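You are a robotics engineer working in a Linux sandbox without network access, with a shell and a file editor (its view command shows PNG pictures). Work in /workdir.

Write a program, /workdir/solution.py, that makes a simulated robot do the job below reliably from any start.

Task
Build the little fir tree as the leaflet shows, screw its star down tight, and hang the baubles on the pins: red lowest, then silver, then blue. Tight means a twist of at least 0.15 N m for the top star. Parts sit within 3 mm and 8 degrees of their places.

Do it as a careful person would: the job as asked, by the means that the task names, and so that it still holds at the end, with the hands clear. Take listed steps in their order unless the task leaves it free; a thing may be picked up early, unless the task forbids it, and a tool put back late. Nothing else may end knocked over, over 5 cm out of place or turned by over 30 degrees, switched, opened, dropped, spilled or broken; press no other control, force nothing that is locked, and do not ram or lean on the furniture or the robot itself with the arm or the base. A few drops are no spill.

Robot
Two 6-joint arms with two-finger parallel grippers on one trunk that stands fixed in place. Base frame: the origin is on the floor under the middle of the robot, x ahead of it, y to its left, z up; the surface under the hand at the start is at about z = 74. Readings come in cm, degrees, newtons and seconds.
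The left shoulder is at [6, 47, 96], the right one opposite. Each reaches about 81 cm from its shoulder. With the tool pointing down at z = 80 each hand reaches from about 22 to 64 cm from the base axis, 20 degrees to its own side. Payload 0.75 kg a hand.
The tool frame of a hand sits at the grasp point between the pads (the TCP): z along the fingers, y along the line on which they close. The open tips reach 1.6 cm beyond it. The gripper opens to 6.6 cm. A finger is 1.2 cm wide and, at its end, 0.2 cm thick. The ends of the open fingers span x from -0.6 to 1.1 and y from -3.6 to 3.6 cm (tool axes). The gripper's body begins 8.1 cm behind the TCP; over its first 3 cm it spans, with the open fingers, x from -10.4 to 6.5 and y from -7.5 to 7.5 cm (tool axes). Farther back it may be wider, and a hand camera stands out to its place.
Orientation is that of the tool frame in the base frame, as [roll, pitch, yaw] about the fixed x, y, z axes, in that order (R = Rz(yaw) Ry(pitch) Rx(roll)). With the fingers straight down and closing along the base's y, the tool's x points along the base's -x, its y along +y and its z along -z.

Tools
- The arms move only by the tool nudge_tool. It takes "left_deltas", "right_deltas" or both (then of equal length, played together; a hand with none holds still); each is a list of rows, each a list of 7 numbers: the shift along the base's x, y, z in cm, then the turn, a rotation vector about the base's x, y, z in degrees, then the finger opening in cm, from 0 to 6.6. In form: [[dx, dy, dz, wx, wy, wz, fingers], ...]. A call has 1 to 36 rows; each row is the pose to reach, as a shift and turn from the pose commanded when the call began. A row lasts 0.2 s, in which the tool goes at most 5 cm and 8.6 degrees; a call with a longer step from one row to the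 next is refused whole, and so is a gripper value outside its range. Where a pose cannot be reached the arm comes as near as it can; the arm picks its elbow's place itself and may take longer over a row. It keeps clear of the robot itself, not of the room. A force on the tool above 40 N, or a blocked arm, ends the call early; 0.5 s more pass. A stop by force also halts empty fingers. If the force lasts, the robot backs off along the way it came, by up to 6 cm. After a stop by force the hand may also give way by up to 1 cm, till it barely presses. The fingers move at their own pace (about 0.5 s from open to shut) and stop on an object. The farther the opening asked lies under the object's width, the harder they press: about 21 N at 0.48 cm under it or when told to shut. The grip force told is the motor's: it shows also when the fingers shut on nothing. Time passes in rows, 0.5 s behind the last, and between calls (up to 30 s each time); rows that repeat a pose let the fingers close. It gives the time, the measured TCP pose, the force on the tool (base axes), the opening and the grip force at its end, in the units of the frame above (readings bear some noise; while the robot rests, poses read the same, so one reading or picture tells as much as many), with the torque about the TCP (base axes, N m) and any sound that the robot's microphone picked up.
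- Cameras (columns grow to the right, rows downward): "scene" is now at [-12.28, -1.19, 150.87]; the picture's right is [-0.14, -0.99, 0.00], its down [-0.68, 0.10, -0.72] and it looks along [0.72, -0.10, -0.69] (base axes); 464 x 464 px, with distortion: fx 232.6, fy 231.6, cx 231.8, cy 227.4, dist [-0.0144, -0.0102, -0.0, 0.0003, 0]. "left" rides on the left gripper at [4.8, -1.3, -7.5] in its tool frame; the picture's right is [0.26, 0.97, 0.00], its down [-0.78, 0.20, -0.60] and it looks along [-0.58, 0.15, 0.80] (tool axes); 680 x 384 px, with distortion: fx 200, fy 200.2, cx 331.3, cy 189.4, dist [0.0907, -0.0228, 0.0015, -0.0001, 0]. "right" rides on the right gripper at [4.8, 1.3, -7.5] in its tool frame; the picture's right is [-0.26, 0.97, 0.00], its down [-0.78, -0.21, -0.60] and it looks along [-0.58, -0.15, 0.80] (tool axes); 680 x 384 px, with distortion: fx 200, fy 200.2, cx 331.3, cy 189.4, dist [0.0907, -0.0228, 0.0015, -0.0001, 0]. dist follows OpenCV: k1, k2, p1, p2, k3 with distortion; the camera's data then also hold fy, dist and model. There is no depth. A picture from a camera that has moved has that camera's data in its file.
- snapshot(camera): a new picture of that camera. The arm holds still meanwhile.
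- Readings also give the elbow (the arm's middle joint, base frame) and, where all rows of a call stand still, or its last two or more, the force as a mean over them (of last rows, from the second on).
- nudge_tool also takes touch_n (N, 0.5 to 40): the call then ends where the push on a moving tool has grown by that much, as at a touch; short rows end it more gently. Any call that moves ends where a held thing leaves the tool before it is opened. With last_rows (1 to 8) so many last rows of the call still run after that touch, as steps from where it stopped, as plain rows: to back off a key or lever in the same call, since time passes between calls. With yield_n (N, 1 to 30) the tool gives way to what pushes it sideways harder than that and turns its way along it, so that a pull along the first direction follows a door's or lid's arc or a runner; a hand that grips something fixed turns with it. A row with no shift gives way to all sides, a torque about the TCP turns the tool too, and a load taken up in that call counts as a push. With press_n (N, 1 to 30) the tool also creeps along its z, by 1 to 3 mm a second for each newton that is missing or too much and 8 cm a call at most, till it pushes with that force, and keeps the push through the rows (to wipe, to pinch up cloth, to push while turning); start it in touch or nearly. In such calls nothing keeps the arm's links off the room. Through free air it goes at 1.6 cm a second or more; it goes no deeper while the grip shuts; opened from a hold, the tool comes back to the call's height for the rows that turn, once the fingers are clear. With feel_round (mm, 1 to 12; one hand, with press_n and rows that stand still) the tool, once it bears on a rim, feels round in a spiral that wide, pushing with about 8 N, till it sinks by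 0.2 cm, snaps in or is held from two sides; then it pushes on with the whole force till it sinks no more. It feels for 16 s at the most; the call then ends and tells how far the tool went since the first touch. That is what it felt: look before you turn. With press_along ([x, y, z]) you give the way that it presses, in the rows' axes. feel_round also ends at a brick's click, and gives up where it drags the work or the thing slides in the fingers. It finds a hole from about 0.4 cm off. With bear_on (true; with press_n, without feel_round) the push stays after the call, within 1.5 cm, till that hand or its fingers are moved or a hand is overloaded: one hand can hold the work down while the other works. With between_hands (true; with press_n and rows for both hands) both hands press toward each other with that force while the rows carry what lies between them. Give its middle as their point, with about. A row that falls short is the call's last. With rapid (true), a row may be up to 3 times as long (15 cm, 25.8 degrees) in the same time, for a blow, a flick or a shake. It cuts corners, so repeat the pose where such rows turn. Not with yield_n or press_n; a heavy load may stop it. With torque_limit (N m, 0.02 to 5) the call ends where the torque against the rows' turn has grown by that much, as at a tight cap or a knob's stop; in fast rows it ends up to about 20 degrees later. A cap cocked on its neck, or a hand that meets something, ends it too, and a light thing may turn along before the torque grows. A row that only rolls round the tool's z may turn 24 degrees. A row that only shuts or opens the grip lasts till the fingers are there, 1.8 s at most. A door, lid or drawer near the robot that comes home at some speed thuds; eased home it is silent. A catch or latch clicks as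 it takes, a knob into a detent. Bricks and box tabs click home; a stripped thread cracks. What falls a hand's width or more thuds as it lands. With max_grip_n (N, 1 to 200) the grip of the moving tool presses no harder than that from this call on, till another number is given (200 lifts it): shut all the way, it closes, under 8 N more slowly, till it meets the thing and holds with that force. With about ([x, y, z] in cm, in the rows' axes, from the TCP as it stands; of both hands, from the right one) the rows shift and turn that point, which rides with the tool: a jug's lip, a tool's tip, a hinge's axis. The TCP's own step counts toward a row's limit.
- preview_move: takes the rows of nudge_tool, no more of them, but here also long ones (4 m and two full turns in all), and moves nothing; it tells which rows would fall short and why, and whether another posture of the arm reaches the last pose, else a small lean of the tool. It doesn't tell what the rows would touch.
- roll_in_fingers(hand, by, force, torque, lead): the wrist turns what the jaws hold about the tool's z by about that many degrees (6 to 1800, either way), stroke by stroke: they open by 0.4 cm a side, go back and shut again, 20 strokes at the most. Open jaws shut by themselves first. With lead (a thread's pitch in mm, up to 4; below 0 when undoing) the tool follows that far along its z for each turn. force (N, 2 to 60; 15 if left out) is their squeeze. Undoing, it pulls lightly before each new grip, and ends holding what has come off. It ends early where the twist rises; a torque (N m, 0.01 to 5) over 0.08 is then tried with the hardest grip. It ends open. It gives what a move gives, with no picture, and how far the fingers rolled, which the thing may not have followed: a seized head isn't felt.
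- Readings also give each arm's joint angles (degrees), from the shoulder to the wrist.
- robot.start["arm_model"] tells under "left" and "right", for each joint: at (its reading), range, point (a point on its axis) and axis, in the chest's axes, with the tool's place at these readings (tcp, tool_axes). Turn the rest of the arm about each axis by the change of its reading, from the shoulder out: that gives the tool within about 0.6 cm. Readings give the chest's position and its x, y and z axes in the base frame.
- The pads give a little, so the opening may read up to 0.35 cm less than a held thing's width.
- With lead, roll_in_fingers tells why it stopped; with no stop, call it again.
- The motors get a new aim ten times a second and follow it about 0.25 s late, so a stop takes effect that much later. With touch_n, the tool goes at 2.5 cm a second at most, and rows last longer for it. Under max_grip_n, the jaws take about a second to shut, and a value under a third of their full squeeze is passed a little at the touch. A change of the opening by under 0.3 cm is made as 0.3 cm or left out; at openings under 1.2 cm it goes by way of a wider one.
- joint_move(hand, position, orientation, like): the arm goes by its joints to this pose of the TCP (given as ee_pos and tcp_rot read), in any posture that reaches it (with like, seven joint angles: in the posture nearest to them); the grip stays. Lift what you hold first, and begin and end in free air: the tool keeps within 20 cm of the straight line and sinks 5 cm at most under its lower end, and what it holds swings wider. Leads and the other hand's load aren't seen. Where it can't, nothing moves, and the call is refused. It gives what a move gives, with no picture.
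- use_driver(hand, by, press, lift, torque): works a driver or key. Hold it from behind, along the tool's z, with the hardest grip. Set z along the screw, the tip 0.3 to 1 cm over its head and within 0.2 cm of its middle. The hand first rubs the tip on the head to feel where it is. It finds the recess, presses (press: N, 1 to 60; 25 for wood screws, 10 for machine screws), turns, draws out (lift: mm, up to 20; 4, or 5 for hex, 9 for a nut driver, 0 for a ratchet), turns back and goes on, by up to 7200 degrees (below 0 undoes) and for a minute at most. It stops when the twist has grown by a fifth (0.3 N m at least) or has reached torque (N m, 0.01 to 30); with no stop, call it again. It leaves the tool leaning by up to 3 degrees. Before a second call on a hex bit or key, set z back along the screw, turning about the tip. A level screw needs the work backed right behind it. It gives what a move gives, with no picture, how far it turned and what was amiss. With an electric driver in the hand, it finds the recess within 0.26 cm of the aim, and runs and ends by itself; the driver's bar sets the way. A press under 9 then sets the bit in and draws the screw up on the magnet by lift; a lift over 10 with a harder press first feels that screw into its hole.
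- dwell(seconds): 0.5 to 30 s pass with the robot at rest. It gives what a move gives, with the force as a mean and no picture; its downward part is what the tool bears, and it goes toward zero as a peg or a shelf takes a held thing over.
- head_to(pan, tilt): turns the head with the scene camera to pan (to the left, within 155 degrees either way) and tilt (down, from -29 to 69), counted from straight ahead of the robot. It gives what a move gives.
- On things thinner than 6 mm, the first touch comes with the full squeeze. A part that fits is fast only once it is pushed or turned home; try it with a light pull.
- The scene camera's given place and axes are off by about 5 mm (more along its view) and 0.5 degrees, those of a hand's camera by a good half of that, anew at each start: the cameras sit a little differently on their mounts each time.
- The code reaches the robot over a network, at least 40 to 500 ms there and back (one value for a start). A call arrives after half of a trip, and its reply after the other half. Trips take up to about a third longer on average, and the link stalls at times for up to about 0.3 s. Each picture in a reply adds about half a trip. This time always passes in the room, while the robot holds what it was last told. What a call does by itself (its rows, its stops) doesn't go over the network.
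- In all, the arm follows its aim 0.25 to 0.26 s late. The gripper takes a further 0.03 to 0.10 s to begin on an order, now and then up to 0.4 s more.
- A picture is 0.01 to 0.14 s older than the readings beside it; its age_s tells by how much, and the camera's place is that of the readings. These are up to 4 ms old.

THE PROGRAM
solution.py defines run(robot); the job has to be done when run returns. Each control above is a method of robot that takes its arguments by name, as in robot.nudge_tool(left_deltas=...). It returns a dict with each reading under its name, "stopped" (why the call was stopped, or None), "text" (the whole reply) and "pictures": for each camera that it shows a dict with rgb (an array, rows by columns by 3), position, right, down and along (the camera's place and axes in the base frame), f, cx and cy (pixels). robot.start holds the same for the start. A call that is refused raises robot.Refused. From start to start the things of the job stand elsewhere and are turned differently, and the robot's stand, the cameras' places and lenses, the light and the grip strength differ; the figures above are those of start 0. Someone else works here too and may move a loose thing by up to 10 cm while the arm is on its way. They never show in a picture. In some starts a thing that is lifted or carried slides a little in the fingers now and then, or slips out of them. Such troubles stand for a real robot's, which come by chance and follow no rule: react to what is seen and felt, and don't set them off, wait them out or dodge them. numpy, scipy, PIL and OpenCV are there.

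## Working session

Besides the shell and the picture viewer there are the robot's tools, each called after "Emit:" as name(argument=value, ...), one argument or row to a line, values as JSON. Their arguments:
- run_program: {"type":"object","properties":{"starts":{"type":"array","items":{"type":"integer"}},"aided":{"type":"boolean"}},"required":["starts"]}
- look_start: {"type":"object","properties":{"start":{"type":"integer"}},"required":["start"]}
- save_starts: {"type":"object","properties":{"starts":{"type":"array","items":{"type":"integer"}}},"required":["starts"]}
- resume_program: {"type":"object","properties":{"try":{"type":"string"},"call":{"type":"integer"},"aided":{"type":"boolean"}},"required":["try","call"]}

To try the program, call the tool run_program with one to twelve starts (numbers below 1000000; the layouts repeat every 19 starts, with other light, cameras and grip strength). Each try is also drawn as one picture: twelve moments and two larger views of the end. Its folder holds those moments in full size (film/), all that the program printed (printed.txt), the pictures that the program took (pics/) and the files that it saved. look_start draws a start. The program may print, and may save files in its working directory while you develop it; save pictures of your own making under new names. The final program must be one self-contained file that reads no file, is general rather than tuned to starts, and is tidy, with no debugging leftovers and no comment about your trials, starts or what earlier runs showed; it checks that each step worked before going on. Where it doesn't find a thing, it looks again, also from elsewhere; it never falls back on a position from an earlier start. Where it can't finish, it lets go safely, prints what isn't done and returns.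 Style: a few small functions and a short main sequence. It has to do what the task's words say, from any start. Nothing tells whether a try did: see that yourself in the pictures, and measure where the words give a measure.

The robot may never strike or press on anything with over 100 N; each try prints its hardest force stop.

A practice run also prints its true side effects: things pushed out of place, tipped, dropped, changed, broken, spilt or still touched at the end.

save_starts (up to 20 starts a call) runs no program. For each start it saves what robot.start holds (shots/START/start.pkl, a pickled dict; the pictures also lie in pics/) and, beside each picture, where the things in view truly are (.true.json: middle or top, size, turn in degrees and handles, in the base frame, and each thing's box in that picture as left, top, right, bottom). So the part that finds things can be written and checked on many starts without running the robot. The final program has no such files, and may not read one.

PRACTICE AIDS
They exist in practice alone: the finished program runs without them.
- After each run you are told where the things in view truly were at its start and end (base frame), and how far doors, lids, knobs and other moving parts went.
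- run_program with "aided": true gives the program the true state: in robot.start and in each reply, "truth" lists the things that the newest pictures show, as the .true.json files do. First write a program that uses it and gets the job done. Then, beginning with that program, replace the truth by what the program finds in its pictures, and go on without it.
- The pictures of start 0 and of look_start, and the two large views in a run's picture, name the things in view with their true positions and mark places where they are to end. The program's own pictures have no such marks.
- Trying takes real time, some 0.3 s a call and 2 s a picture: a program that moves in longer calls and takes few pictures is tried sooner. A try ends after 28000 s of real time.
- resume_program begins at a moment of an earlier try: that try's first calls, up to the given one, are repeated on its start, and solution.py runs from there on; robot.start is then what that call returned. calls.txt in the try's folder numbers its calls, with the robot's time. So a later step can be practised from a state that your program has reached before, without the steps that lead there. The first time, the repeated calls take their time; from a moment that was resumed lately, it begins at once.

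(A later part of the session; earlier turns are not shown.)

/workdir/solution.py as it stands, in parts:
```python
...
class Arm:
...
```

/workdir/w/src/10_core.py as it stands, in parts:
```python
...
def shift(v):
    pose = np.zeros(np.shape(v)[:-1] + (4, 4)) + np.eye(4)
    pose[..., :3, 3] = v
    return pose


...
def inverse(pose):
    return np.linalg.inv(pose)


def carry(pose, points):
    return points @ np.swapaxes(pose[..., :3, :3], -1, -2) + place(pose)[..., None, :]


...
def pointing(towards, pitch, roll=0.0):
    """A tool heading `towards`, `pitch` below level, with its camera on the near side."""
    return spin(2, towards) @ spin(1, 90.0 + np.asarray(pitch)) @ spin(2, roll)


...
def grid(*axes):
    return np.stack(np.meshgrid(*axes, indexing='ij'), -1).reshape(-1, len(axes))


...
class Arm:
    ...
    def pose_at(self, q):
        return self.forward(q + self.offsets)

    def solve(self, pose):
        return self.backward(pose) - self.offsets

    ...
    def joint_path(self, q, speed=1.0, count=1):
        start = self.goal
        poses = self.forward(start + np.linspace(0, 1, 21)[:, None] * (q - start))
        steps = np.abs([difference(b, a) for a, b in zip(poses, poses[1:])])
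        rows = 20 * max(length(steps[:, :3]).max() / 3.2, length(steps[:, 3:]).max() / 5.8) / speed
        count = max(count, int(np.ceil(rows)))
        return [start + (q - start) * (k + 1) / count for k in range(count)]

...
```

```bash
cd /workdir && cat w/src/20_view.py && cat w/lib0.py && cat w/truth.py && cat w/sheet.py
```

```text
# ---------------------------------------------------------------- pictures

class View:
    """A hand camera's picture and where it was taken from."""

    def __init__(self, picture, arm):
        self.arm, self.rgb = arm, np.asarray(picture['rgb'], np.uint8)
        self.focal = np.array([picture['f'], picture['fy']])
        self.centre = np.array([picture['cx'], picture['cy']])
        self.distortion = np.array(picture['dist'], float)
        self.joints = arm.backward(camera_pose(picture) @ inverse(arm.given_mount))
        self.width = arm.width
        self.locate()

    def locate(self):
        self.tool = self.arm.pose_at(self.joints)
        self.pose = self.tool @ self.arm.mount
        self.eye = place(self.pose)

    def project(self, points):
        local = (points - self.eye) @ self.pose[:3, :3]
        flat = local[..., :2] / np.maximum(local[..., 2:], 1e-3)
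        r2 = (flat ** 2).sum(-1, keepdims=True)
        k1, k2, p1, p2, k3 = self.distortion
        inner = np.minimum(r2, 3.2)
        pixels = flat * (1 + inner * (k1 + inner * (k2 + inner * k3)) + 2 * (flat @ [p2, p1])[..., None]) + r2 * [p2, p1]
        return np.where(r2 < 3.2, pixels * self.focal + self.centre, -1000.0)

    def rays(self, pixels):
        """Directions of pixels in the camera's own frame."""
        flat = cv2.undistortPoints(((pixels - self.centre) / self.focal)[:, None], np.eye(3), self.distortion)
        return unit(np.c_[flat[:, 0], np.ones(len(pixels))])


# ------------------------------------------------------------- calibration

def match_features(views):
    """Pairs of sightings of one spot: two view numbers and two rays each."""
    sift = cv2.SIFT_create(1500, contrastThreshold=0.01, enable_precise_upscale=True)
    found = []
    for view in views:
        grey = cv2.cvtColor(view.rgb, cv2.COLOR_RGB2GRAY)
        spots, codes = sift.detectAndCompute(grey, view.clear.astype(np.uint8))
        codes = np.sqrt(codes / codes.sum(1, keepdims=True))
        found.append((view.rays(np.array([spot.pt for spot in spots])), codes))
    pairs = []
    for i, j in itertools.combinations(range(len(views)), 2):
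        (rays_i, codes_i), (rays_j, codes_j) = found[i], found[j]
        gap = 1 - codes_i @ codes_j.T
        best, two = gap.argmin(1), np.partition(gap, 1, axis=1)[:, :2]
        keep = (two[:, 0] < 0.6 * two[:, 1]) & (gap.argmin(0)[best] == np.arange(len(best)))
        if keep.sum() >= 8:
            pairs.append(np.c_[np.tile([i, j], (keep.sum(), 1)), rays_i[keep], rays_j[best[keep]]])
    return np.concatenate(pairs)


def sight_lines(views, pairs):
    poses = np.array([view.pose for view in views])
    first, second = poses[pairs[:, 0].astype(int)], poses[pairs[:, 1].astype(int)]
    return (place(first), np.einsum('nij,nj->ni', first[:, :3, :3], pairs[:, 2:5]),
            place(second), np.einsum('nij,nj->ni', second[:, :3, :3], pairs[:, 5:8]))


def miss(views, pairs):
    """By how many degrees each pair's lines of sight miss one another."""
    eye_a, a, eye_b, b = sight_lines(views, pairs)
    across_a, across_b = np.cross(eye_b - eye_a, a), np.cross(eye_b - eye_a, b)
    return np.degrees((across_a * b).sum(1) / np.hypot(length(across_a), length(across_b)))


def calibrate(arms, views):
    """Finds the joint offsets and camera mounts that make the pictures agree."""
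    pairs = match_features(views)
    spread = np.tile([1.5, 0.7, 0.7, 3, 3, 3] + [0.3] * 6, 2)

    def apply(x):
        for arm, values in zip(arms, x.reshape(2, 12)):
            arm.offsets, arm.mount = values[:6], moved(arm.given_mount, values[6:])
        for view in views:
            view.locate()
        return miss(views, pairs)

    x = np.zeros(24)
    for scale in np.geomspace(3, 0.1, 10).tolist() + [0.1] * 6:
        errors = apply(x)
        slopes = np.array([(apply(x + step) - errors) / 0.01 for step in 0.01 * np.eye(24)]).T
        weights = 1 / (1 + (errors / scale) ** 2) ** 2 / 0.3 ** 2
        x = x - np.linalg.solve(slopes.T @ (slopes * weights[:, None]) + np.diag(spread ** -2),
                                slopes.T @ (weights * errors) + x / spread ** 2)
    return pairs[np.abs(apply(x)) < 0.2]


import warnings; warnings.simplefilter('ignore')
import numpy as np, cv2, pickle, time
from scipy.spatial.transform import Rotation as Rot
np.set_printoptions(precision=2, suppress=True, linewidth=160)
def rpy(a): return Rot.from_euler('xyz', a, degrees=True).as_matrix()
def rv(a): return Rot.from_rotvec(a, degrees=True).as_matrix()
def torv(R): return Rot.from_matrix(R).as_rotvec(degrees=True)
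def Rz(a): return rv([0,0,a])
def Ry(a): return rv([0,a,0])
def Rx(a): return rv([a,0,0])
DOWN=rpy([180,0,180])
def tool(head,pitch,roll=0):
    "z heading head, pitch below level; roll 0: camera underneath"
    return Rz(head)@Ry(90+pitch)@Rz(roll)
L1,L2,L3,BEND=30.59,30.0,19.97,11.31
def fk(side,q):
    s=1 if side=='left' else -1
    S=np.array([6,47*s,96.]); B=Rz(-s*q[0])
    E=S+B@Ry(q[1]+BEND)@[0,0,L1]
    F=B@Ry(q[1]+q[3]); W=E+F@[0,0,L2]
    R=F@Rz(-s*q[4])@Ry(q[5])@Rz(-s*q[6])
    return W+R[:,2]*L3,R,E
def ik(side,p,R,flip=False):
    s=1 if side=='left' else -1
    S=np.array([6,47*s,96.]); w=np.array(p)-L3*R[:,2]-S
    h=np.degrees(np.arctan2(w[1],w[0])); d=np.linalg.norm(w)
    if d>L1+L2-0.01: return None
    e=np.degrees(np.arccos((d*d-L1*L1-L2*L2)/(2*L1*L2)))
    a=np.degrees(np.arccos((d*d+L1*L1-L2*L2)/(2*L1*d)))
    q1=np.degrees(np.arctan2(np.hypot(w[0],w[1]),w[2]))-a-BEND; q3=e+BEND
    M=(Rz(h)@Ry(q1+q3)).T@R
    q4,q5,q6=Rot.from_matrix(M).as_euler('ZYZ',degrees=True)
    if flip: q4,q5,q6=(q4%360-180),-q5,(q6%360-180)
    return np.array([-s*h,q1,0,q3,-s*q4,q5,-s*q6])
class Arm:
    def __init__(s, robot, name):
        s.r=robot; s.n=name; s.take(robot.start); s.cp=s.p.copy(); s.cR=s.R.copy(); s.g=6.6
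    def take(s,d):
        s.d=d; s.p=np.array(d[s.n+'_ee_pos']); s.R=rpy(d[s.n+'_tcp_rot']); s.f=np.array(d[s.n+'_force']); s.w=d[s.n+'_grip_width']; s.q=d[s.n+'_joint angles']
    def jm(s,p,R,flip=False):
        q=ik(s.n,p,R,flip)
        d=s.r.joint_move(hand=s.n,position=[float(x) for x in p],orientation=[float(x) for x in Rot.from_matrix(R).as_euler('xyz',degrees=True)],like=[float(x) for x in q])
        s.take(d); s.cp=np.array(p,float); s.cR=R.copy()
        print(s.n,'JM t',d['time'],'cmd',s.cp,'err',s.p-s.cp,torv(s.R@s.cR.T),'F',s.f,'q',s.q,q,d['stopped'])
        return d
    def go(s,p=None,R=None,g=None,step=3.0,astep=7.0,hold=0,**kw):
        p=s.cp if p is None else np.array(p,float); R=s.cR if R is None else R
        if g is not None: s.g=g
        dp=p-s.cp; dw=torv(R@s.cR.T)
        n=max(1,int(np.ceil(max(np.linalg.norm(dp)/step,np.linalg.norm(dw)/astep))))
        rows=[[*(dp*k/n),*(dw*k/n),s.g] for k in range(1,n+1)]
        rows+=[rows[-1]]*hold
        rows=[[float(x) for x in r] for r in rows]
        d=s.r.nudge_tool(**{s.n+'_deltas':rows},**kw)
        s.take(d); s.cp=p.copy(); s.cR=R.copy()
        print(s.n,'t',d['time'],'cmd',s.cp,'err',s.p-s.cp,torv(s.R@s.cR.T),'F',s.f,'w',s.w,'q',s.q,d['stopped'])
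        extra=[l for l in d['text'].split('\n') if not l.startswith(('time','left_','right_','chest','head','left joints','right joints'))]
        if extra: print('   ##',extra)
        return d
def look(A,pt,head,pitch,back=4.5,up=0,g=None,roll=0):
    R=tool(head,pitch,roll); p=np.array(pt)-back*R[:,2]+[0,0,up]
    A.jm(p+[0,0,4],R); A.go(p,R,g=g); A.go(p+(p-A.p)*0.8); return A.r.snapshot(camera=A.n)
import json,glob,sys
ab={'blue ring bauble':'B','red ring bauble':'R','silver ring bauble':'S','spacer bead':'bead','trunk sleeve':'slv','top star':'STAR','tree stand':'stand','longest bough':'b1','long bough':'b2','medium bough':'b3','short bough':'b4','shortest bough':'b5'}
for s in range(8,19):
    seen={}
    for c in ['scene','left','right']:
        d=json.load(open(f'shots/{s}/pics/000_{c}.true.json'))
        for t in d['things']:
            seen[(t['name'],tuple(t['centre']))]=t
    print(s,'; '.join('%s %.0f,%.0f,%.1f t%d'%(ab.get(seen[k]['name'],seen[k]['name']),*seen[k]['centre'],seen[k]['tilt'])+(' y%d'%seen[k]['yaw'] if 'bough' in k[0] else '') for k in sorted(seen)))
import sys,glob
from PIL import Image, ImageDraw
# usage: sheet.py out cols scale files...
out,cols,sc=sys.argv[1],int(sys.argv[2]),float(sys.argv[3]); fs=sys.argv[4:]
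crop=None
if fs[0].startswith('crop='): crop=tuple(int(x) for x in fs[0][5:].split(',')); fs=fs[1:]
ims=[]
for f in fs:
    m=Image.open(f).convert('RGB')
    if crop: m=m.crop(crop)
    m=m.resize((int(m.width*sc),int(m.height*sc)),Image.BICUBIC); ImageDraw.Draw(m).text((3,3),f.split('/')[-1][:-4],fill=(255,255,0)); ims.append(m)
w=max(m.width for m in ims); h=max(m.height for m in ims)
W=Image.new('RGB',(w*cols,h*((len(ims)+cols-1)//cols)))
for i,m in enumerate(ims): W.paste(m,(w*(i%cols),h*(i//cols)))
W.save(out)
```

View /workdir/start0/pics/000_scene.png

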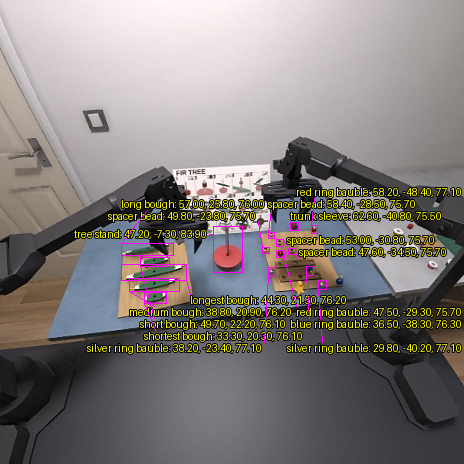

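```bash
cd /workdir && ls runs runs/006_start4 runs/006_start4/pics runs/004_start4/pics && cat shots/4/pics/000_scene.true.json | head -80 && cat w/design.py && cat w/t.py && python w/truth.py
```

```text
runs:
002_start1
003_start4
004_start4
005_start4
006_start4
007_start4
008_start4
009_start4
010_start1
010_start3
010_start8
011_start1
011_start8

runs/004_start4/pics:
000_left.json
000_left.png
000_right.json
000_right.png
000_scene.json
000_scene.png
004_right.json
004_right.png
006_right.json
006_right.png
009_right.json
009_right.png
011_right.json
011_right.png
016_left.json
016_left.png
018_left.json
018_left.png
021_left.json
021_left.png
023_left.json
023_left.png
025_left.json
025_left.png
028_left.json
028_left.png

runs/006_start4:
calls.txt
film
film.png
pics
printed.txt
solution.py

runs/006_start4/pics:
000_left.json
000_left.png
000_right.json
000_right.png
000_scene.json
000_scene.png
006_left.json
006_left.png
011_left.json
011_left.png
017_left.json
017_left.png
023_left.json
023_left.png
028_left.json
028_left.png
033_left.json
033_left.png
040_right.json
040_right.png
045_right.json
045_right.png
050_right.json
050_right.png
055_right.json
055_right.png
059_right.json
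059_right.png
064_right.json
064_right.png
069_left.json
069_left.png
{"time_s": 0.0, "things": [{"name": "tree stand", "centre": [44.6, 9.4, 83.9], "size": [11.8, 11.8, 19.8], "yaw": 158.0, "tilt": 0, "foot_top_z": [74.0, 93.8], "box": [203, 237, 230, 280]}, {"name": "trunk sleeve", "centre": [55.6, -16.8, 76.1], "size": [3.0, 3.0, 2.6], "yaw": -11.0, "tilt": 0, "foot_top_z": [74.8, 77.4], "box": [272, 245, 280, 254]}, {"name": "longest bough", "centre": [46.4, 33.6, 76.2], "size": [24.5, 3.0, 1.2], "yaw": -93.0, "tilt": 0, "foot_top_z": [75.6, 76.8], "box": [134, 256, 189, 265]}, {"name": "spacer bead", "centre": [43.6, -11.5, 75.3], "size": [2.5, 2.5, 1.8], "yaw": 118.0, "tilt": 54, "foot_top_z": [73.4, 77.2], "box": [263, 268, 269, 275]}, {"name": "long bough", "centre": [60.9, 31.3, 75.4], "size": [21.3, 3.0, 1.2], "yaw": -92.0, "tilt": 0, "foot_top_z": [74.8, 76.0], "box": [153, 235, 197, 242]}, {"name": "spacer bead", "centre": [57.6, -30.7, 75.7], "size": [2.5, 2.5, 1.8], "yaw": 48.0, "tilt": 0, "foot_top_z": [74.8, 76.6]}, {"name": "medium bough", "centre": [41.0, 41.1, 76.0], "size": [18.1, 3.0, 1.2], "yaw": 85.0, "tilt": 6, "foot_top_z": [74.5, 77.5], "box": [120, 267, 160, 275]}, {"name": "short bough", "centre": [51.9, 33.4, 76.1], "size": [11.0, 3.0, 1.0], "yaw": -93.0, "tilt": 0, "foot_top_z": [75.6, 76.6], "box": [153, 248, 177, 255]}, {"name": "spacer bead", "centre": [59.3, -38.3, 75.7], "size": [2.5, 2.5, 1.8], "yaw": -88.0, "tilt": 0, "foot_top_z": [74.8, 76.6]}, {"name": "shortest bough", "centre": [35.4, 34.2, 76.1], "size": [7.4, 3.0, 1.0], "yaw": -93.0, "tilt": 0, "foot_top_z": [75.6, 76.6], "box": [142, 279, 162, 286]}, {"name": "red ring bauble", "centre": [29.6, -35.8, 74.9], "size": [2.6, 2.6, 4.6], "yaw": 82.0, "tilt": 113, "foot_top_z": [72.4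, 77.4], "box": [329, 299, 337, 311]}, {"name": "red ring bauble", "centre": [52.3, -20.3, 75.7], "size": [2.6, 2.6, 4.6], "yaw": 175.0, "tilt": 112, "foot_top_z": [73.4, 78.0], "box": [281, 254, 288, 259]}, {"name": "silver ring bauble", "centre": [39.5, -24.5, 77.5], "size": [2.6, 2.6, 4.6], "yaw": -76.0, "tilt": 27, "foot_top_z": [74.7, 80.3], "box": [295, 276, 304, 283]}, {"name": "blue ring bauble", "centre": [39.8, -36.2, 77.1], "size": [2.6, 2.6, 4.6], "yaw": 19.0, "tilt": 0, "foot_top_z": [74.8, 79.4], "box": [324, 276, 332, 284]}, {"name": "blue ring bauble", "centre": [45.0, -33.3, 77.1], "size": [2.6, 2.6, 4.6], "yaw": -105.0, "tilt": 2, "foot_top_z": [74.7, 79.5], "box": [314, 264, 321, 273]}, {"name": "top star", "centre": [62.5, -22.1, 75.7], "size": [4.4, 2.4, 5.0], "yaw": -93.0, "tilt": 102, "foot_top_z": [73.7, 77.7], "box": [281, 234, 290, 245]}]}import pickle,time,glob,sys
for f in ('10_core','20_view'): exec(open(f'w/src/{f}.py').read())
np.set_printoptions(precision=2, suppress=True, linewidth=200)
class Fake: pass
rb=Fake(); rb.start=pickle.load(open('shots/8/start.pkl','rb'))
A=Arm(rb,'right'); v=View(rb.start['pictures']['right'],A); mask=cv2.imread('w/mask.png',0)>0
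rng=np.random.default_rng(0)
G=np.c_[grid(np.arange(22,73,2.5),np.arange(-53,-2,2.5))]; G=np.c_[G,np.full(len(G),75.7)]
F=np.r_[np.c_[rng.uniform(0,1,50),rng.uniform(-17,22,50)]@np.array([[13,0,26],[0,1,0]])+[68,0,75], np.c_[rng.uniform(28,64,25),rng.uniform(-45,-10,25),np.full(25,75.)]]
def seen(P):
    uv=np.rint(v.project(P)).astype(int); ok=(uv[:,0]>8)&(uv[:,0]<672)&(uv[:,1]>8)&(uv[:,1]<376); ok[ok]=mask[uv[ok,1],uv[ok,0]]; return ok
def setx(x): A.offsets=x[:6]; A.mount=moved(A.given_mount,x[6:]); v.locate()
C=[]
while len(C)<1200:
    p=np.array([rng.uniform(24,60),rng.uniform(-50,-20),rng.uniform(87,94)]).round(); h=5*round((A.bearing(p)+rng.uniform(-110,110))/5); pi=5*round(rng.uniform(65,120)/5)
    T=shift(p)@pointing(h,pi); q=A.backward(T); setx(np.zeros(12))
    if A.slack(T)<8 or abs(q[3])>100: continue
    if carry(T,np.array([[-10.4,0,-11],[0,7.5,-9],[0,-7.5,-9],[0,0,-20.]]))[:,1].max()>-12: continue
    v.joints=q; v.locate(); d=v.eye-G
    cov=seen(G)*np.clip((36-length(d))/12,0,1)*np.clip((58-angle(d,Z))/15,0,1)
    ok=seen(F); u0=v.project(F); J=np.zeros((len(F),2,12)); JX=np.stack([(v.project(F+e*.01)-u0)/.01 for e in np.eye(3)],-1)
    for k in range(12): setx(np.eye(12)[k]*.01); J[:,:,k]=(v.project(F)-u0)/.01
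    J*=ok[:,None,None]/0.7; JX*=ok[:,None,None]/0.7
    C.append(dict(p=(*p,h,pi),q=q,cov=cov,H=np.einsum('nai,naj->ij',J,J),B=np.einsum('nai,naj->nij',J,JX),D=np.einsum('nai,naj->nij',JX,JX)))
W=[];setx(np.zeros(12))
for p in ([35,-30,77],[55,-25,77],[36,-3,95],[33,-10,82],[60,-40,77]):
    for h in (-50,0,50):
        q=A.backward(shift(p)@pointing(A.bearing(np.array(p))+h,70)); W.append(np.array([(place(A.forward(q+e*.01))-place(A.forward(q)))/.01 for e in np.eye(6)]).T)
W=np.array(W); sp=np.array([0.01,0.7,0.7,3,3,3]+[0.3]*6)
def score(S):
    H=sum(C[i]['H'] for i in S); B=sum(C[i]['B'] for i in S); D=sum(C[i]['D'] for i in S)+np.eye(3)*1e-4
    Cv=np.linalg.inv(H-np.einsum('nij,njk,nlk->il',B,np.linalg.inv(D),B)+np.diag(sp**-2.))
    e=np.sqrt(np.einsum('nij,jk,nik->n',W,Cv[:6,:6],W).mean()+np.trace(Cv[6:9,6:9]))
    c=sum(C[i]['cov'] for i in S); return e*3+np.exp(-c/1.3).mean()*6,e,np.percentile(c,[0,5,25,50])
S=list(rng.choice(len(C),14))
for it in range(3):
    for k in range(14): S[k]=min(range(len(C)),key=lambda i:score(S[:k]+[i]+S[k+1:])[0])
    print(score(S))
D=np.array([[len(A.joint_path(C[j]['q'])) for j in S if (setattr(A,'goal',C[i]['q']) or 1)] for i in S])
best=None
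for t in range(300):
    o=list(rng.permutation(14)); c=lambda o:sum(D[a,b] for a,b in zip(o,o[1:]))
    for r in range(3):
        for a,b in itertools.combinations(range(15),2):
            n=o[:a]+o[a:b][::-1]+o[b:]
            if c(n)<c(o): o=n
    if best is None or c(o)<c(best): best=o
print(c(best),[tuple(int(x) for x in C[S[k]]['p']) for k in best])
for k in best: print(C[S[k]]['q'].round())
import pickle,time,glob,sys
for f in ('10_core','20_view'): exec(open(f'w/src/{f}.py').read())
np.set_printoptions(precision=2, suppress=True, linewidth=200)
class Fake: pass
for s in (1,3,8):
    rb=Fake(); rb.start=pickle.load(open(f'shots/{s}/start.pkl','rb'))
    log=[e for e in pickle.load(open(f'runs/010_start{s}/cal.pkl','rb')) if e['tag']=='r']
    for sub in (slice(0,None,1),slice(0,None,2),slice(1,None,2)):
        arms=[Arm(rb,'left'),Arm(rb,'right')]; A={a.side:a for a in arms}
        views=[View(e['pic'],A[e['arm']]) for e in log[sub]]
        for a in arms:
            g=np.array([cv2.cvtColor(e['pic']['rgb'],cv2.COLOR_RGB2GRAY) for e in log if e['arm']==a.side])
            m=cv2.dilate((np.percentile(g,70,axis=0)<75).astype(np.uint8),np.ones((9,9)))==0
            for v in views:
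                if v.arm is a: v.clear=m
        t=time.time(); p=calibrate(arms,views)
        print(s,len(views),len(p),'%.1fs'%(time.time()-t),'med %.3f'%np.median(abs(miss(views,p))),*[(a.offsets,place(a.mount)-place(a.given_mount)) for a in arms])
8 B 32,-44,77.1 t0; b2 58,38,75.4 t0 y113; b1 44,32,76.2 t0 y-84; b3 39,31,76.2 t0 y-84; R 35,-14,75.1 t100; R 48,-28,75.7 t111; b4 50,32,76.1 t0 y-84; b5 34,31,76.1 t0 y-84; S 44,-15,75.0 t108; S 55,-40,77.1 t0; bead 53,-30,75.7 t0; bead 55,-15,74.9 t180; bead 57,-31,75.7 t0; bead 59,-21,75.7 t0; stand 47,-3,83.9 t0; slv 40,-43,76.1 t0
9 B 71,-36,74.9 t112; b2 59,30,76.2 t0 y-99; b1 47,34,76.2 t0 y-94; b3 42,34,76.2 t0 y-94; R 35,-22,77.1 t0; R 56,-24,77.1 t0; b4 53,34,76.1 t0 y-94; b5 36,35,76.1 t0 y-94; S 30,-35,74.7 t123; S 62,-20,77.1 t0; bead 45,-33,75.7 t0; bead 50,-30,75.7 t0; bead 53,-13,75.7 t0; bead 61,-36,75.7 t0; stand 46,1,83.9 t0; slv 44,-12,76.1 t0
10 B 50,-36,77.1 t0; b2 60,43,75.2 t13 y105; b1 44,40,76.2 t0 y-89; b3 39,39,76.2 t0 y-89; R 45,-27,77.1 t0; R 54,-22,77.1 t0; b4 50,40,76.1 t0 y-89; b5 34,39,76.1 t0 y-89; S 31,-25,77.1 t0; S 59,-28,77.1 t0; bead 25,-15,74.9 t180; bead 40,-38,75.7 t0; bead 44,-12,75.2 t27; bead 50,-27,75.7 t0; stand 44,8,83.9 t0; slv 57,-40,75.8 t25
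11 B 52,-22,77.1 t0; b2 58,35,75.4 t0 y-119; b1 44,25,76.2 t2 y-83; b3 38,30,76.2 t0 y-85; R 31,-22,77.1 t0; R 46,-33,77.1 t0; b4 49,31,76.1 t0 y-85; b5 32,29,76.1 t0 y-85; S 27,-28,75.0 t109; S 36,-14,74.9 t112; bead 42,-44,75.7 t0; bead 43,-20,75.7 t0; bead 50,-40,75.7 t0; bead 63,-34,74.9 t180; stand 43,-2,83.9 t0; slv 31,-40,76.1 t0
12 B 59,-28,77.1 t0; b2 54,36,76.2 t0 y-83; b1 43,34,76.2 t0 y-83; b3 38,34,76.2 t0 y-83; R 26,-26,75.0 t105; R 30,-16,77.1 t0; b4 49,35,76.1 t0 y-83; b5 32,33,76.1 t0 y-83; S 52,-36,77.1 t0; S 59,-18,77.1 t0; bead 42,-39,75.7 t0; bead 46,-21,75.7 t0; bead 54,-19,75.7 t0; bead 58,-37,75.7 t0; stand 45,10,83.9 t0; slv 44,-33,76.1 t0
13 B 64,-18,74.9 t111; b2 54,39,76.2 t0 y-89; b1 43,39,76.2 t0 y-89; b3 37,39,76.2 t0 y-89; R 30,-13,77.1 t0; R 48,-14,77.1 t0; b4 48,39,76.1 t0 y-89; b5 32,38,76.1 t0 y-89; S 39,-11,76.2 t83; S 39,-32,77.1 t0; bead 45,-33,75.7 t0; bead 45,-28,75.7 t0; bead 49,-8,75.7 t0; bead 55,-8,75.7 t0; stand 39,14,83.9 t0; slv 56,-32,76.1 t0
14 B 39,-10,77.1 t0; b2 57,42,75.5 t6 y-121; b1 42,41,76.2 t0 y-93; b3 36,41,76.2 t0 y-93; R 56,-26,77.1 t0; R 58,-10,77.1 t0; b4 47,41,76.1 t0 y-93; b5 30,41,76.1 t0 y-93; S 47,-27,75.8 t108; S 53,-33,77.1 t0; bead 31,-12,75.7 t0; bead 38,-18,75.7 t0; bead 46,-20,75.7 t0; bead 59,-32,75.7 t0; stand 45,5,83.9 t0; slv 59,-15,76.1 t0
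15 B 43,-13,74.9 t110; b2 59,38,75.1 t18 y96; b1 43,29,76.2 t0 y-89; b3 37,29,76.2 t0 y-89; R 52,-38,77.1 t0; R 58,-30,77.1 t0; b4 48,29,76.1 t0 y-89; b5 32,29,76.1 t0 y-89; S 36,-39,77.1 t0; S 51,-18,77.1 t0; bead 30,-28,75.7 t0; bead 41,-41,75.7 t0; bead 44,-34,75.7 t0; bead 44,-28,75.7 t0; stand 53,4,83.9 t0; slv 50,-27,76.1 t0
16 B 50,-33,77.1 t0; b2 53,23,76.2 t0 y-92; b1 42,24,76.2 t0 y-92; b3 37,24,76.2 t0 y-92; R 24,-22,74.7 t129; R 39,-19,77.1 t0; b4 48,23,76.1 t0 y-92; b5 31,24,76.1 t0 y-92; S 30,-39,77.1 t0; S 41,-43,77.1 t0; bead 44,-34,75.7 t0; bead 54,-48,74.9 t180; bead 59,-42,75.7 t0; bead 62,-22,75.3 t146; stand 40,0,83.9 t0; slv 53,-20,76.1 t0
17 B 51,-34,77.1 t0; b2 59,34,76.2 t0 y-93; b1 48,35,76.2 t0 y-93; b3 42,35,76.2 t0 y-93; R 40,-38,77.1 t0; R 44,-18,76.5 t68; b4 53,35,76.1 t0 y-93; b5 37,36,76.1 t0 y-93; S 37,-16,77.1 t0; S 49,-14,77.1 t0; bead 35,-22,75.7 t0; bead 43,-9,74.9 t180; bead 48,-43,74.9 t180; bead 69,-36,74.9 t180; stand 45,4,83.9 t0; slv 56,-22,76.1 t0
18 B 51,-41,77.1 t0; b2 57,38,75.9 t18 y113; b1 44,32,76.2 t0 y-85; b3 38,32,76.2 t0 y-85; R 29,-37,77.1 t0; R 46,-33,76.1 t91; b4 49,33,76.1 t0 y-85; b5 33,31,76.1 t0 y-85; S 36,-41,77.1 t0; S 39,-20,77.1 t2; bead 34,-16,75.2 t90; bead 50,-16,75.3 t54; bead 51,-28,75.7 t0; bead 60,-32,75.2 t90; stand 39,5,83.9 t0; slv 57,-16,75.5 t90
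```

```bash
cd /workdir && python w/sheet.py w/a.png 2 1.2 runs/006_start4/pics/0{06,17,28,33}_left.png runs/006_start4/pics/0{40,45,50,55,59,64}_right.png
```

```text
(no output)
```

View /workdir/w/a.png

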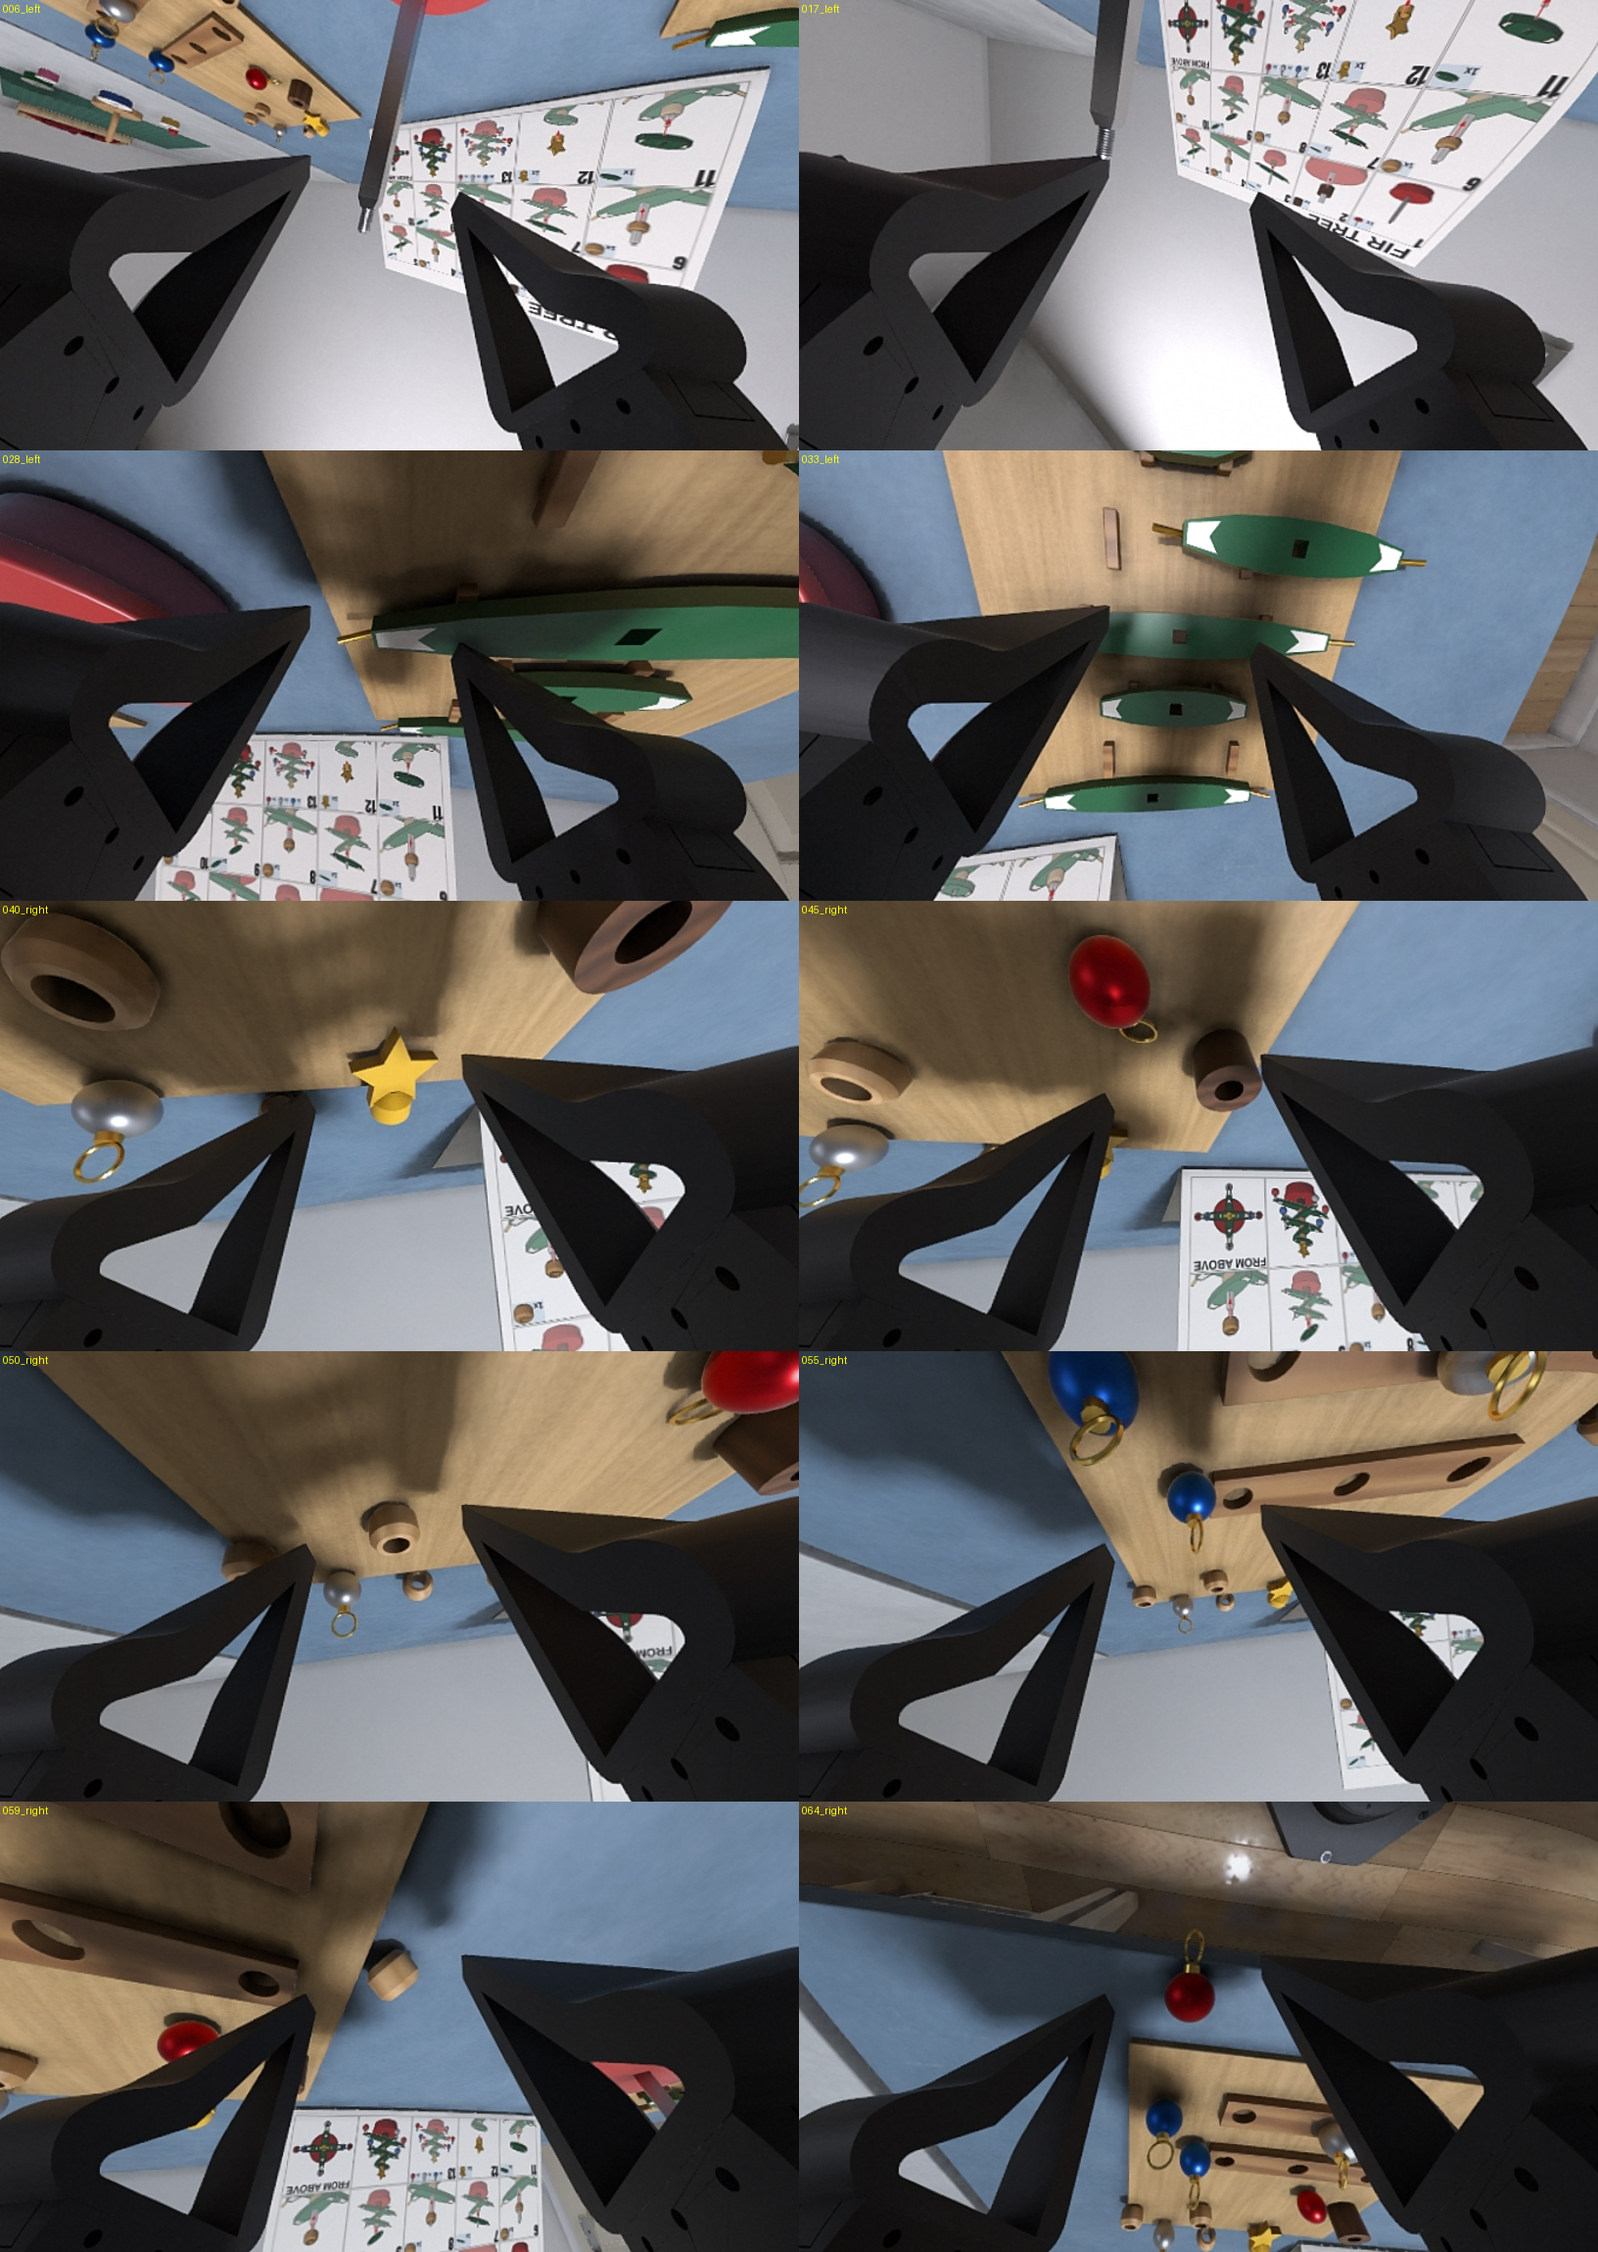

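```bash
cd /workdir && cat > w/src/15_room.py <<'EOF'
# ----------------------------------------------------------- keeping clear

def box(xs, ys, zs):
    return grid(xs, ys, zs).astype(float)


class Hull:
    """A convex solid."""

    def __init__(self, corners):
        hull = ConvexHull(corners)
        self.corners = hull.points[hull.vertices]
        self.planes = np.unique(hull.equations.round(3), axis=0).astype(np.float32)

    def gap(self, points):
        return (points @ self.planes[:, :3].T + self.planes[:, 3]).max(-1)


FINGER = Hull(np.r_[box([-0.6, 0.6], [0, 0.25], [1.6]), box([-1.2, 2.2], [0, 3.6], [-4.5]),
                    box([-1.2, 2.6], [0, 4.2], [-8.1])])
BODY = [Hull(box([-3, 3], [-6.5, 6.5], [-13, -8.1])),
        Hull(np.r_[box([-10.5], [-2.2, 2.2], [-12, -9.4]), box([-3], [-2.2, 2.2], [-15, -11])]),
        Hull(box([2, 6.5], [-3, 3], [-11, -6])),
        Hull(box([-3, 3], [-3.5, 3.5], [-23, -13]))]


def hand_corners(opening):
    finger = FINGER.corners + [0, opening / 2, 0]
    return [finger, finger * [1, -1, 1]] + [hull.corners for hull in BODY]


def hand_gap(poses, opening, balls):
    """How far a hand at each of these poses stays from the balls (x, y, z, radius)."""
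    local = carry(inverse(poses), balls[:, :3]).astype(np.float32)
    local[..., 1] = np.abs(local[..., 1])
    gaps = [hull.gap(local) for hull in BODY] + [FINGER.gap(local - np.float32([0, opening / 2, 0]))]
    return (np.min(gaps, 0) - balls[:, 3]).min(-1)
EOF
cat > w/build.sh <<'EOF'
#!/bin/bash
# usage: build.sh tail.py  -> solution.py
cd /workdir; cat w/src/*.py "$@" > solution.py; python -m py_compile solution.py && wc -l solution.py
EOF
chmod +x w/build.sh
cat > w/t.py <<'EOF'
import pickle,time,glob,sys
for f in sorted(glob.glob('w/src/*.py')): exec(open(f).read())
np.set_printoptions(precision=1, suppress=True, linewidth=200)
class Fake: pass
rb=Fake(); rb.start=pickle.load(open('shots/8/start.pkl','rb'))
S=[(57,-33,88,-40,110),(55,-26,88,-85,120),(25,-21,88,-45,120),(36,-20,89,-30,115),(37,-42,88,-35,120),(25,-49,94,5,70),(30,-22,91,35,90),(54,-23,89,70,95),(57,-26,88,100,110),(59,-25,90,130,120),(41,-20,90,145,70),(57,-46,88,105,100),(46,-49,90,95,85),(28,-39,87,90,120)]
A=Arm(rb,'right')
post=np.c_[grid(np.arange(36,54,3.),np.arange(-14,8,3.),np.arange(80,95,2.))]; post=np.c_[post,np.full(len(post),.5)]
leaf=np.array([[62+(z-74)*.35,y,z,0] for z in range(74,102,3) for y in range(-34,20,3)])
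for s in S:
    T=shift(s[:3])@pointing(*s[3:]); path=A.joint_path(A.solve(T)); P=A.pose_at(np.array(path)); A.goal=path[-1]
    print(s,len(path),A.solve(T).round(),'post %.1f leaf %.1f'%(hand_gap(P,6.6,post).min(),hand_gap(P,6.6,leaf).min()),'low %.1f'%carry(P,np.concatenate(hand_corners(6.6)))[...,2].min())
for s in range(19):
    st=pickle.load(open(f'shots/{s}/start.pkl','rb')); print(s,st['left_ee_pos'],st['right_ee_pos'],st['head pan, tilt'], st['chest position'])
EOF
python w/t.py
```

```text
(57, -33, 88, -40, 110) 13 [10. 52. 44. 15. 97. 50.] post 1.7 leaf 2.6 low 86.3
(55, -26, 88, -85, 120) 9 [13. 38. 73. 32. 68. 85.] post 6.7 leaf 2.5 low 86.0
(25, -21, 88, -45, 120) 10 [ 36.   7. 124.  35.  59.  60.] post 1.4 leaf 6.1 low 86.3
(36, -20, 89, -30, 115) 4 [31. 23. 95. 23. 76. 53.] post -0.2 leaf 13.6 low 86.7
(37, -42, 88, -35, 120) 8 [ -1.  18. 108.  16.  80.  27.] post 2.2 leaf 11.6 low 86.3
(25, -49, 94, 5, 70) 12 [-12. -43. 151.   7.  53. -20.] post 17.1 leaf 17.1 low 87.4
(30, -22, 91, 35, 90) 12 [ 46.   5. 114.  -0.  61.  11.] post 4.7 leaf 17.4 low 89.4
(54, -23, 89, 70, 95) 9 [ 28.  44.  54.  -3.  85. -42.] post 0.9 leaf 5.6 low 87.4
(57, -26, 88, 100, 110) 6 [ 29.  51.  45. -19.  91. -70.] post 1.1 leaf 4.4 low 86.3
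(59, -25, 90, 130, 120) 6 [ 32.  46.  54. -31.  77. -91.] post -1.2 leaf 3.7 low 86.5
(41, -20, 90, 145, 70) 10 [  30.   27.   85.   18.   77. -121.] post -0.2 leaf 4.5 low 86.5
(57, -46, 88, 105, 100) 10 [  5.  34.  74. -11.  70. -97.] post 1.9 leaf 6.5 low 86.3
(46, -49, 90, 95, 85) 4 [  -5.   15.  102.    5.   64. -103.] post 21.3 leaf 8.9 low 86.9
(28, -39, 87, 90, 120) 10 [ 39.   3. 133. -25.  67. -36.] post 8.1 leaf 15.6 low 85.1
0 [28.11, 6.55, 106.18] [34.81, -23.04, 107.62] [-8.0, 43.6] [0.01, 0.01, 95.99]
1 [38.88, 15.01, 96.93] [27.49, -8.53, 108.25] [-1.1, 42.7] [-0.0, -0.02, 96.0]
2 [29.8, 19.08, 109.91] [33.26, -11.71, 104.1] [-2.0, 42.7] [0.02, 0.01, 96.0]
3 [31.61, 15.91, 106.64] [33.87, -9.6, 102.59] [5.0, 57.9] [-0.01, 0.01, 96.02]
4 [34.73, 23.17, 107.76] [35.08, -68.87, 106.92] [2.3, 42.0] [-0.0, 0.02, 96.01]
5 [33.77, 10.26, 104.23] [27.08, -10.04, 108.5] [-2.2, 40.4] [0.0, -0.01, 96.0]
6 [32.58, 13.69, 106.13] [31.79, -15.41, 105.1] [-1.1, 46.5] [-0.02, 0.0, 95.99]
7 [33.56, 10.77, 99.15] [32.78, -13.03, 104.46] [-1.0, 47.7] [-0.01, 0.01, 96.0]
8 [33.4, 11.31, 101.49] [32.48, -13.73, 103.95] [-2.0, 49.6] [-0.01, -0.01, 95.99]
9 [27.02, 10.21, 106.13] [31.53, -15.95, 107.3] [-1.0, 42.2] [0.01, -0.01, 95.99]
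10 [36.43, 20.39, 103.48] [34.04, -8.76, 96.89] [4.7, 56.5] [0.02, 0.01, 96.01]
11 [31.79, 15.46, 105.47] [31.33, -16.18, 109.88] [2.6, 43.1] [-0.01, -0.0, 96.0]
12 [40.83, 30.25, 102.72] [35.02, -3.93, 102.05] [2.5, 60.4] [-0.02, -0.01, 96.0]
13 [34.11, 24.1, 104.78] [35.14, -3.29, 101.76] [8.0, 52.3] [0.01, -0.0, 95.99]
14 [35.09, 22.7, 99.53] [28.55, -3.91, 105.79] [5.8, 52.4] [-0.0, 0.0, 96.0]
15 [37.34, 18.48, 101.61] [37.44, -18.36, 99.21] [0.0, 48.5] [-0.01, 0.0, 96.01]
16 [33.06, 12.38, 100.12] [31.84, -15.17, 103.74] [0.9, 52.3] [0.0, -0.02, 96.0]
17 [36.62, 20.07, 100.32] [27.63, -8.21, 105.11] [1.0, 54.7] [-0.01, 0.0, 96.0]
18 [37.12, 19.18, 101.62] [32.26, -14.32, 106.53] [2.0, 47.2] [-0.02, 0.02, 95.99]
```

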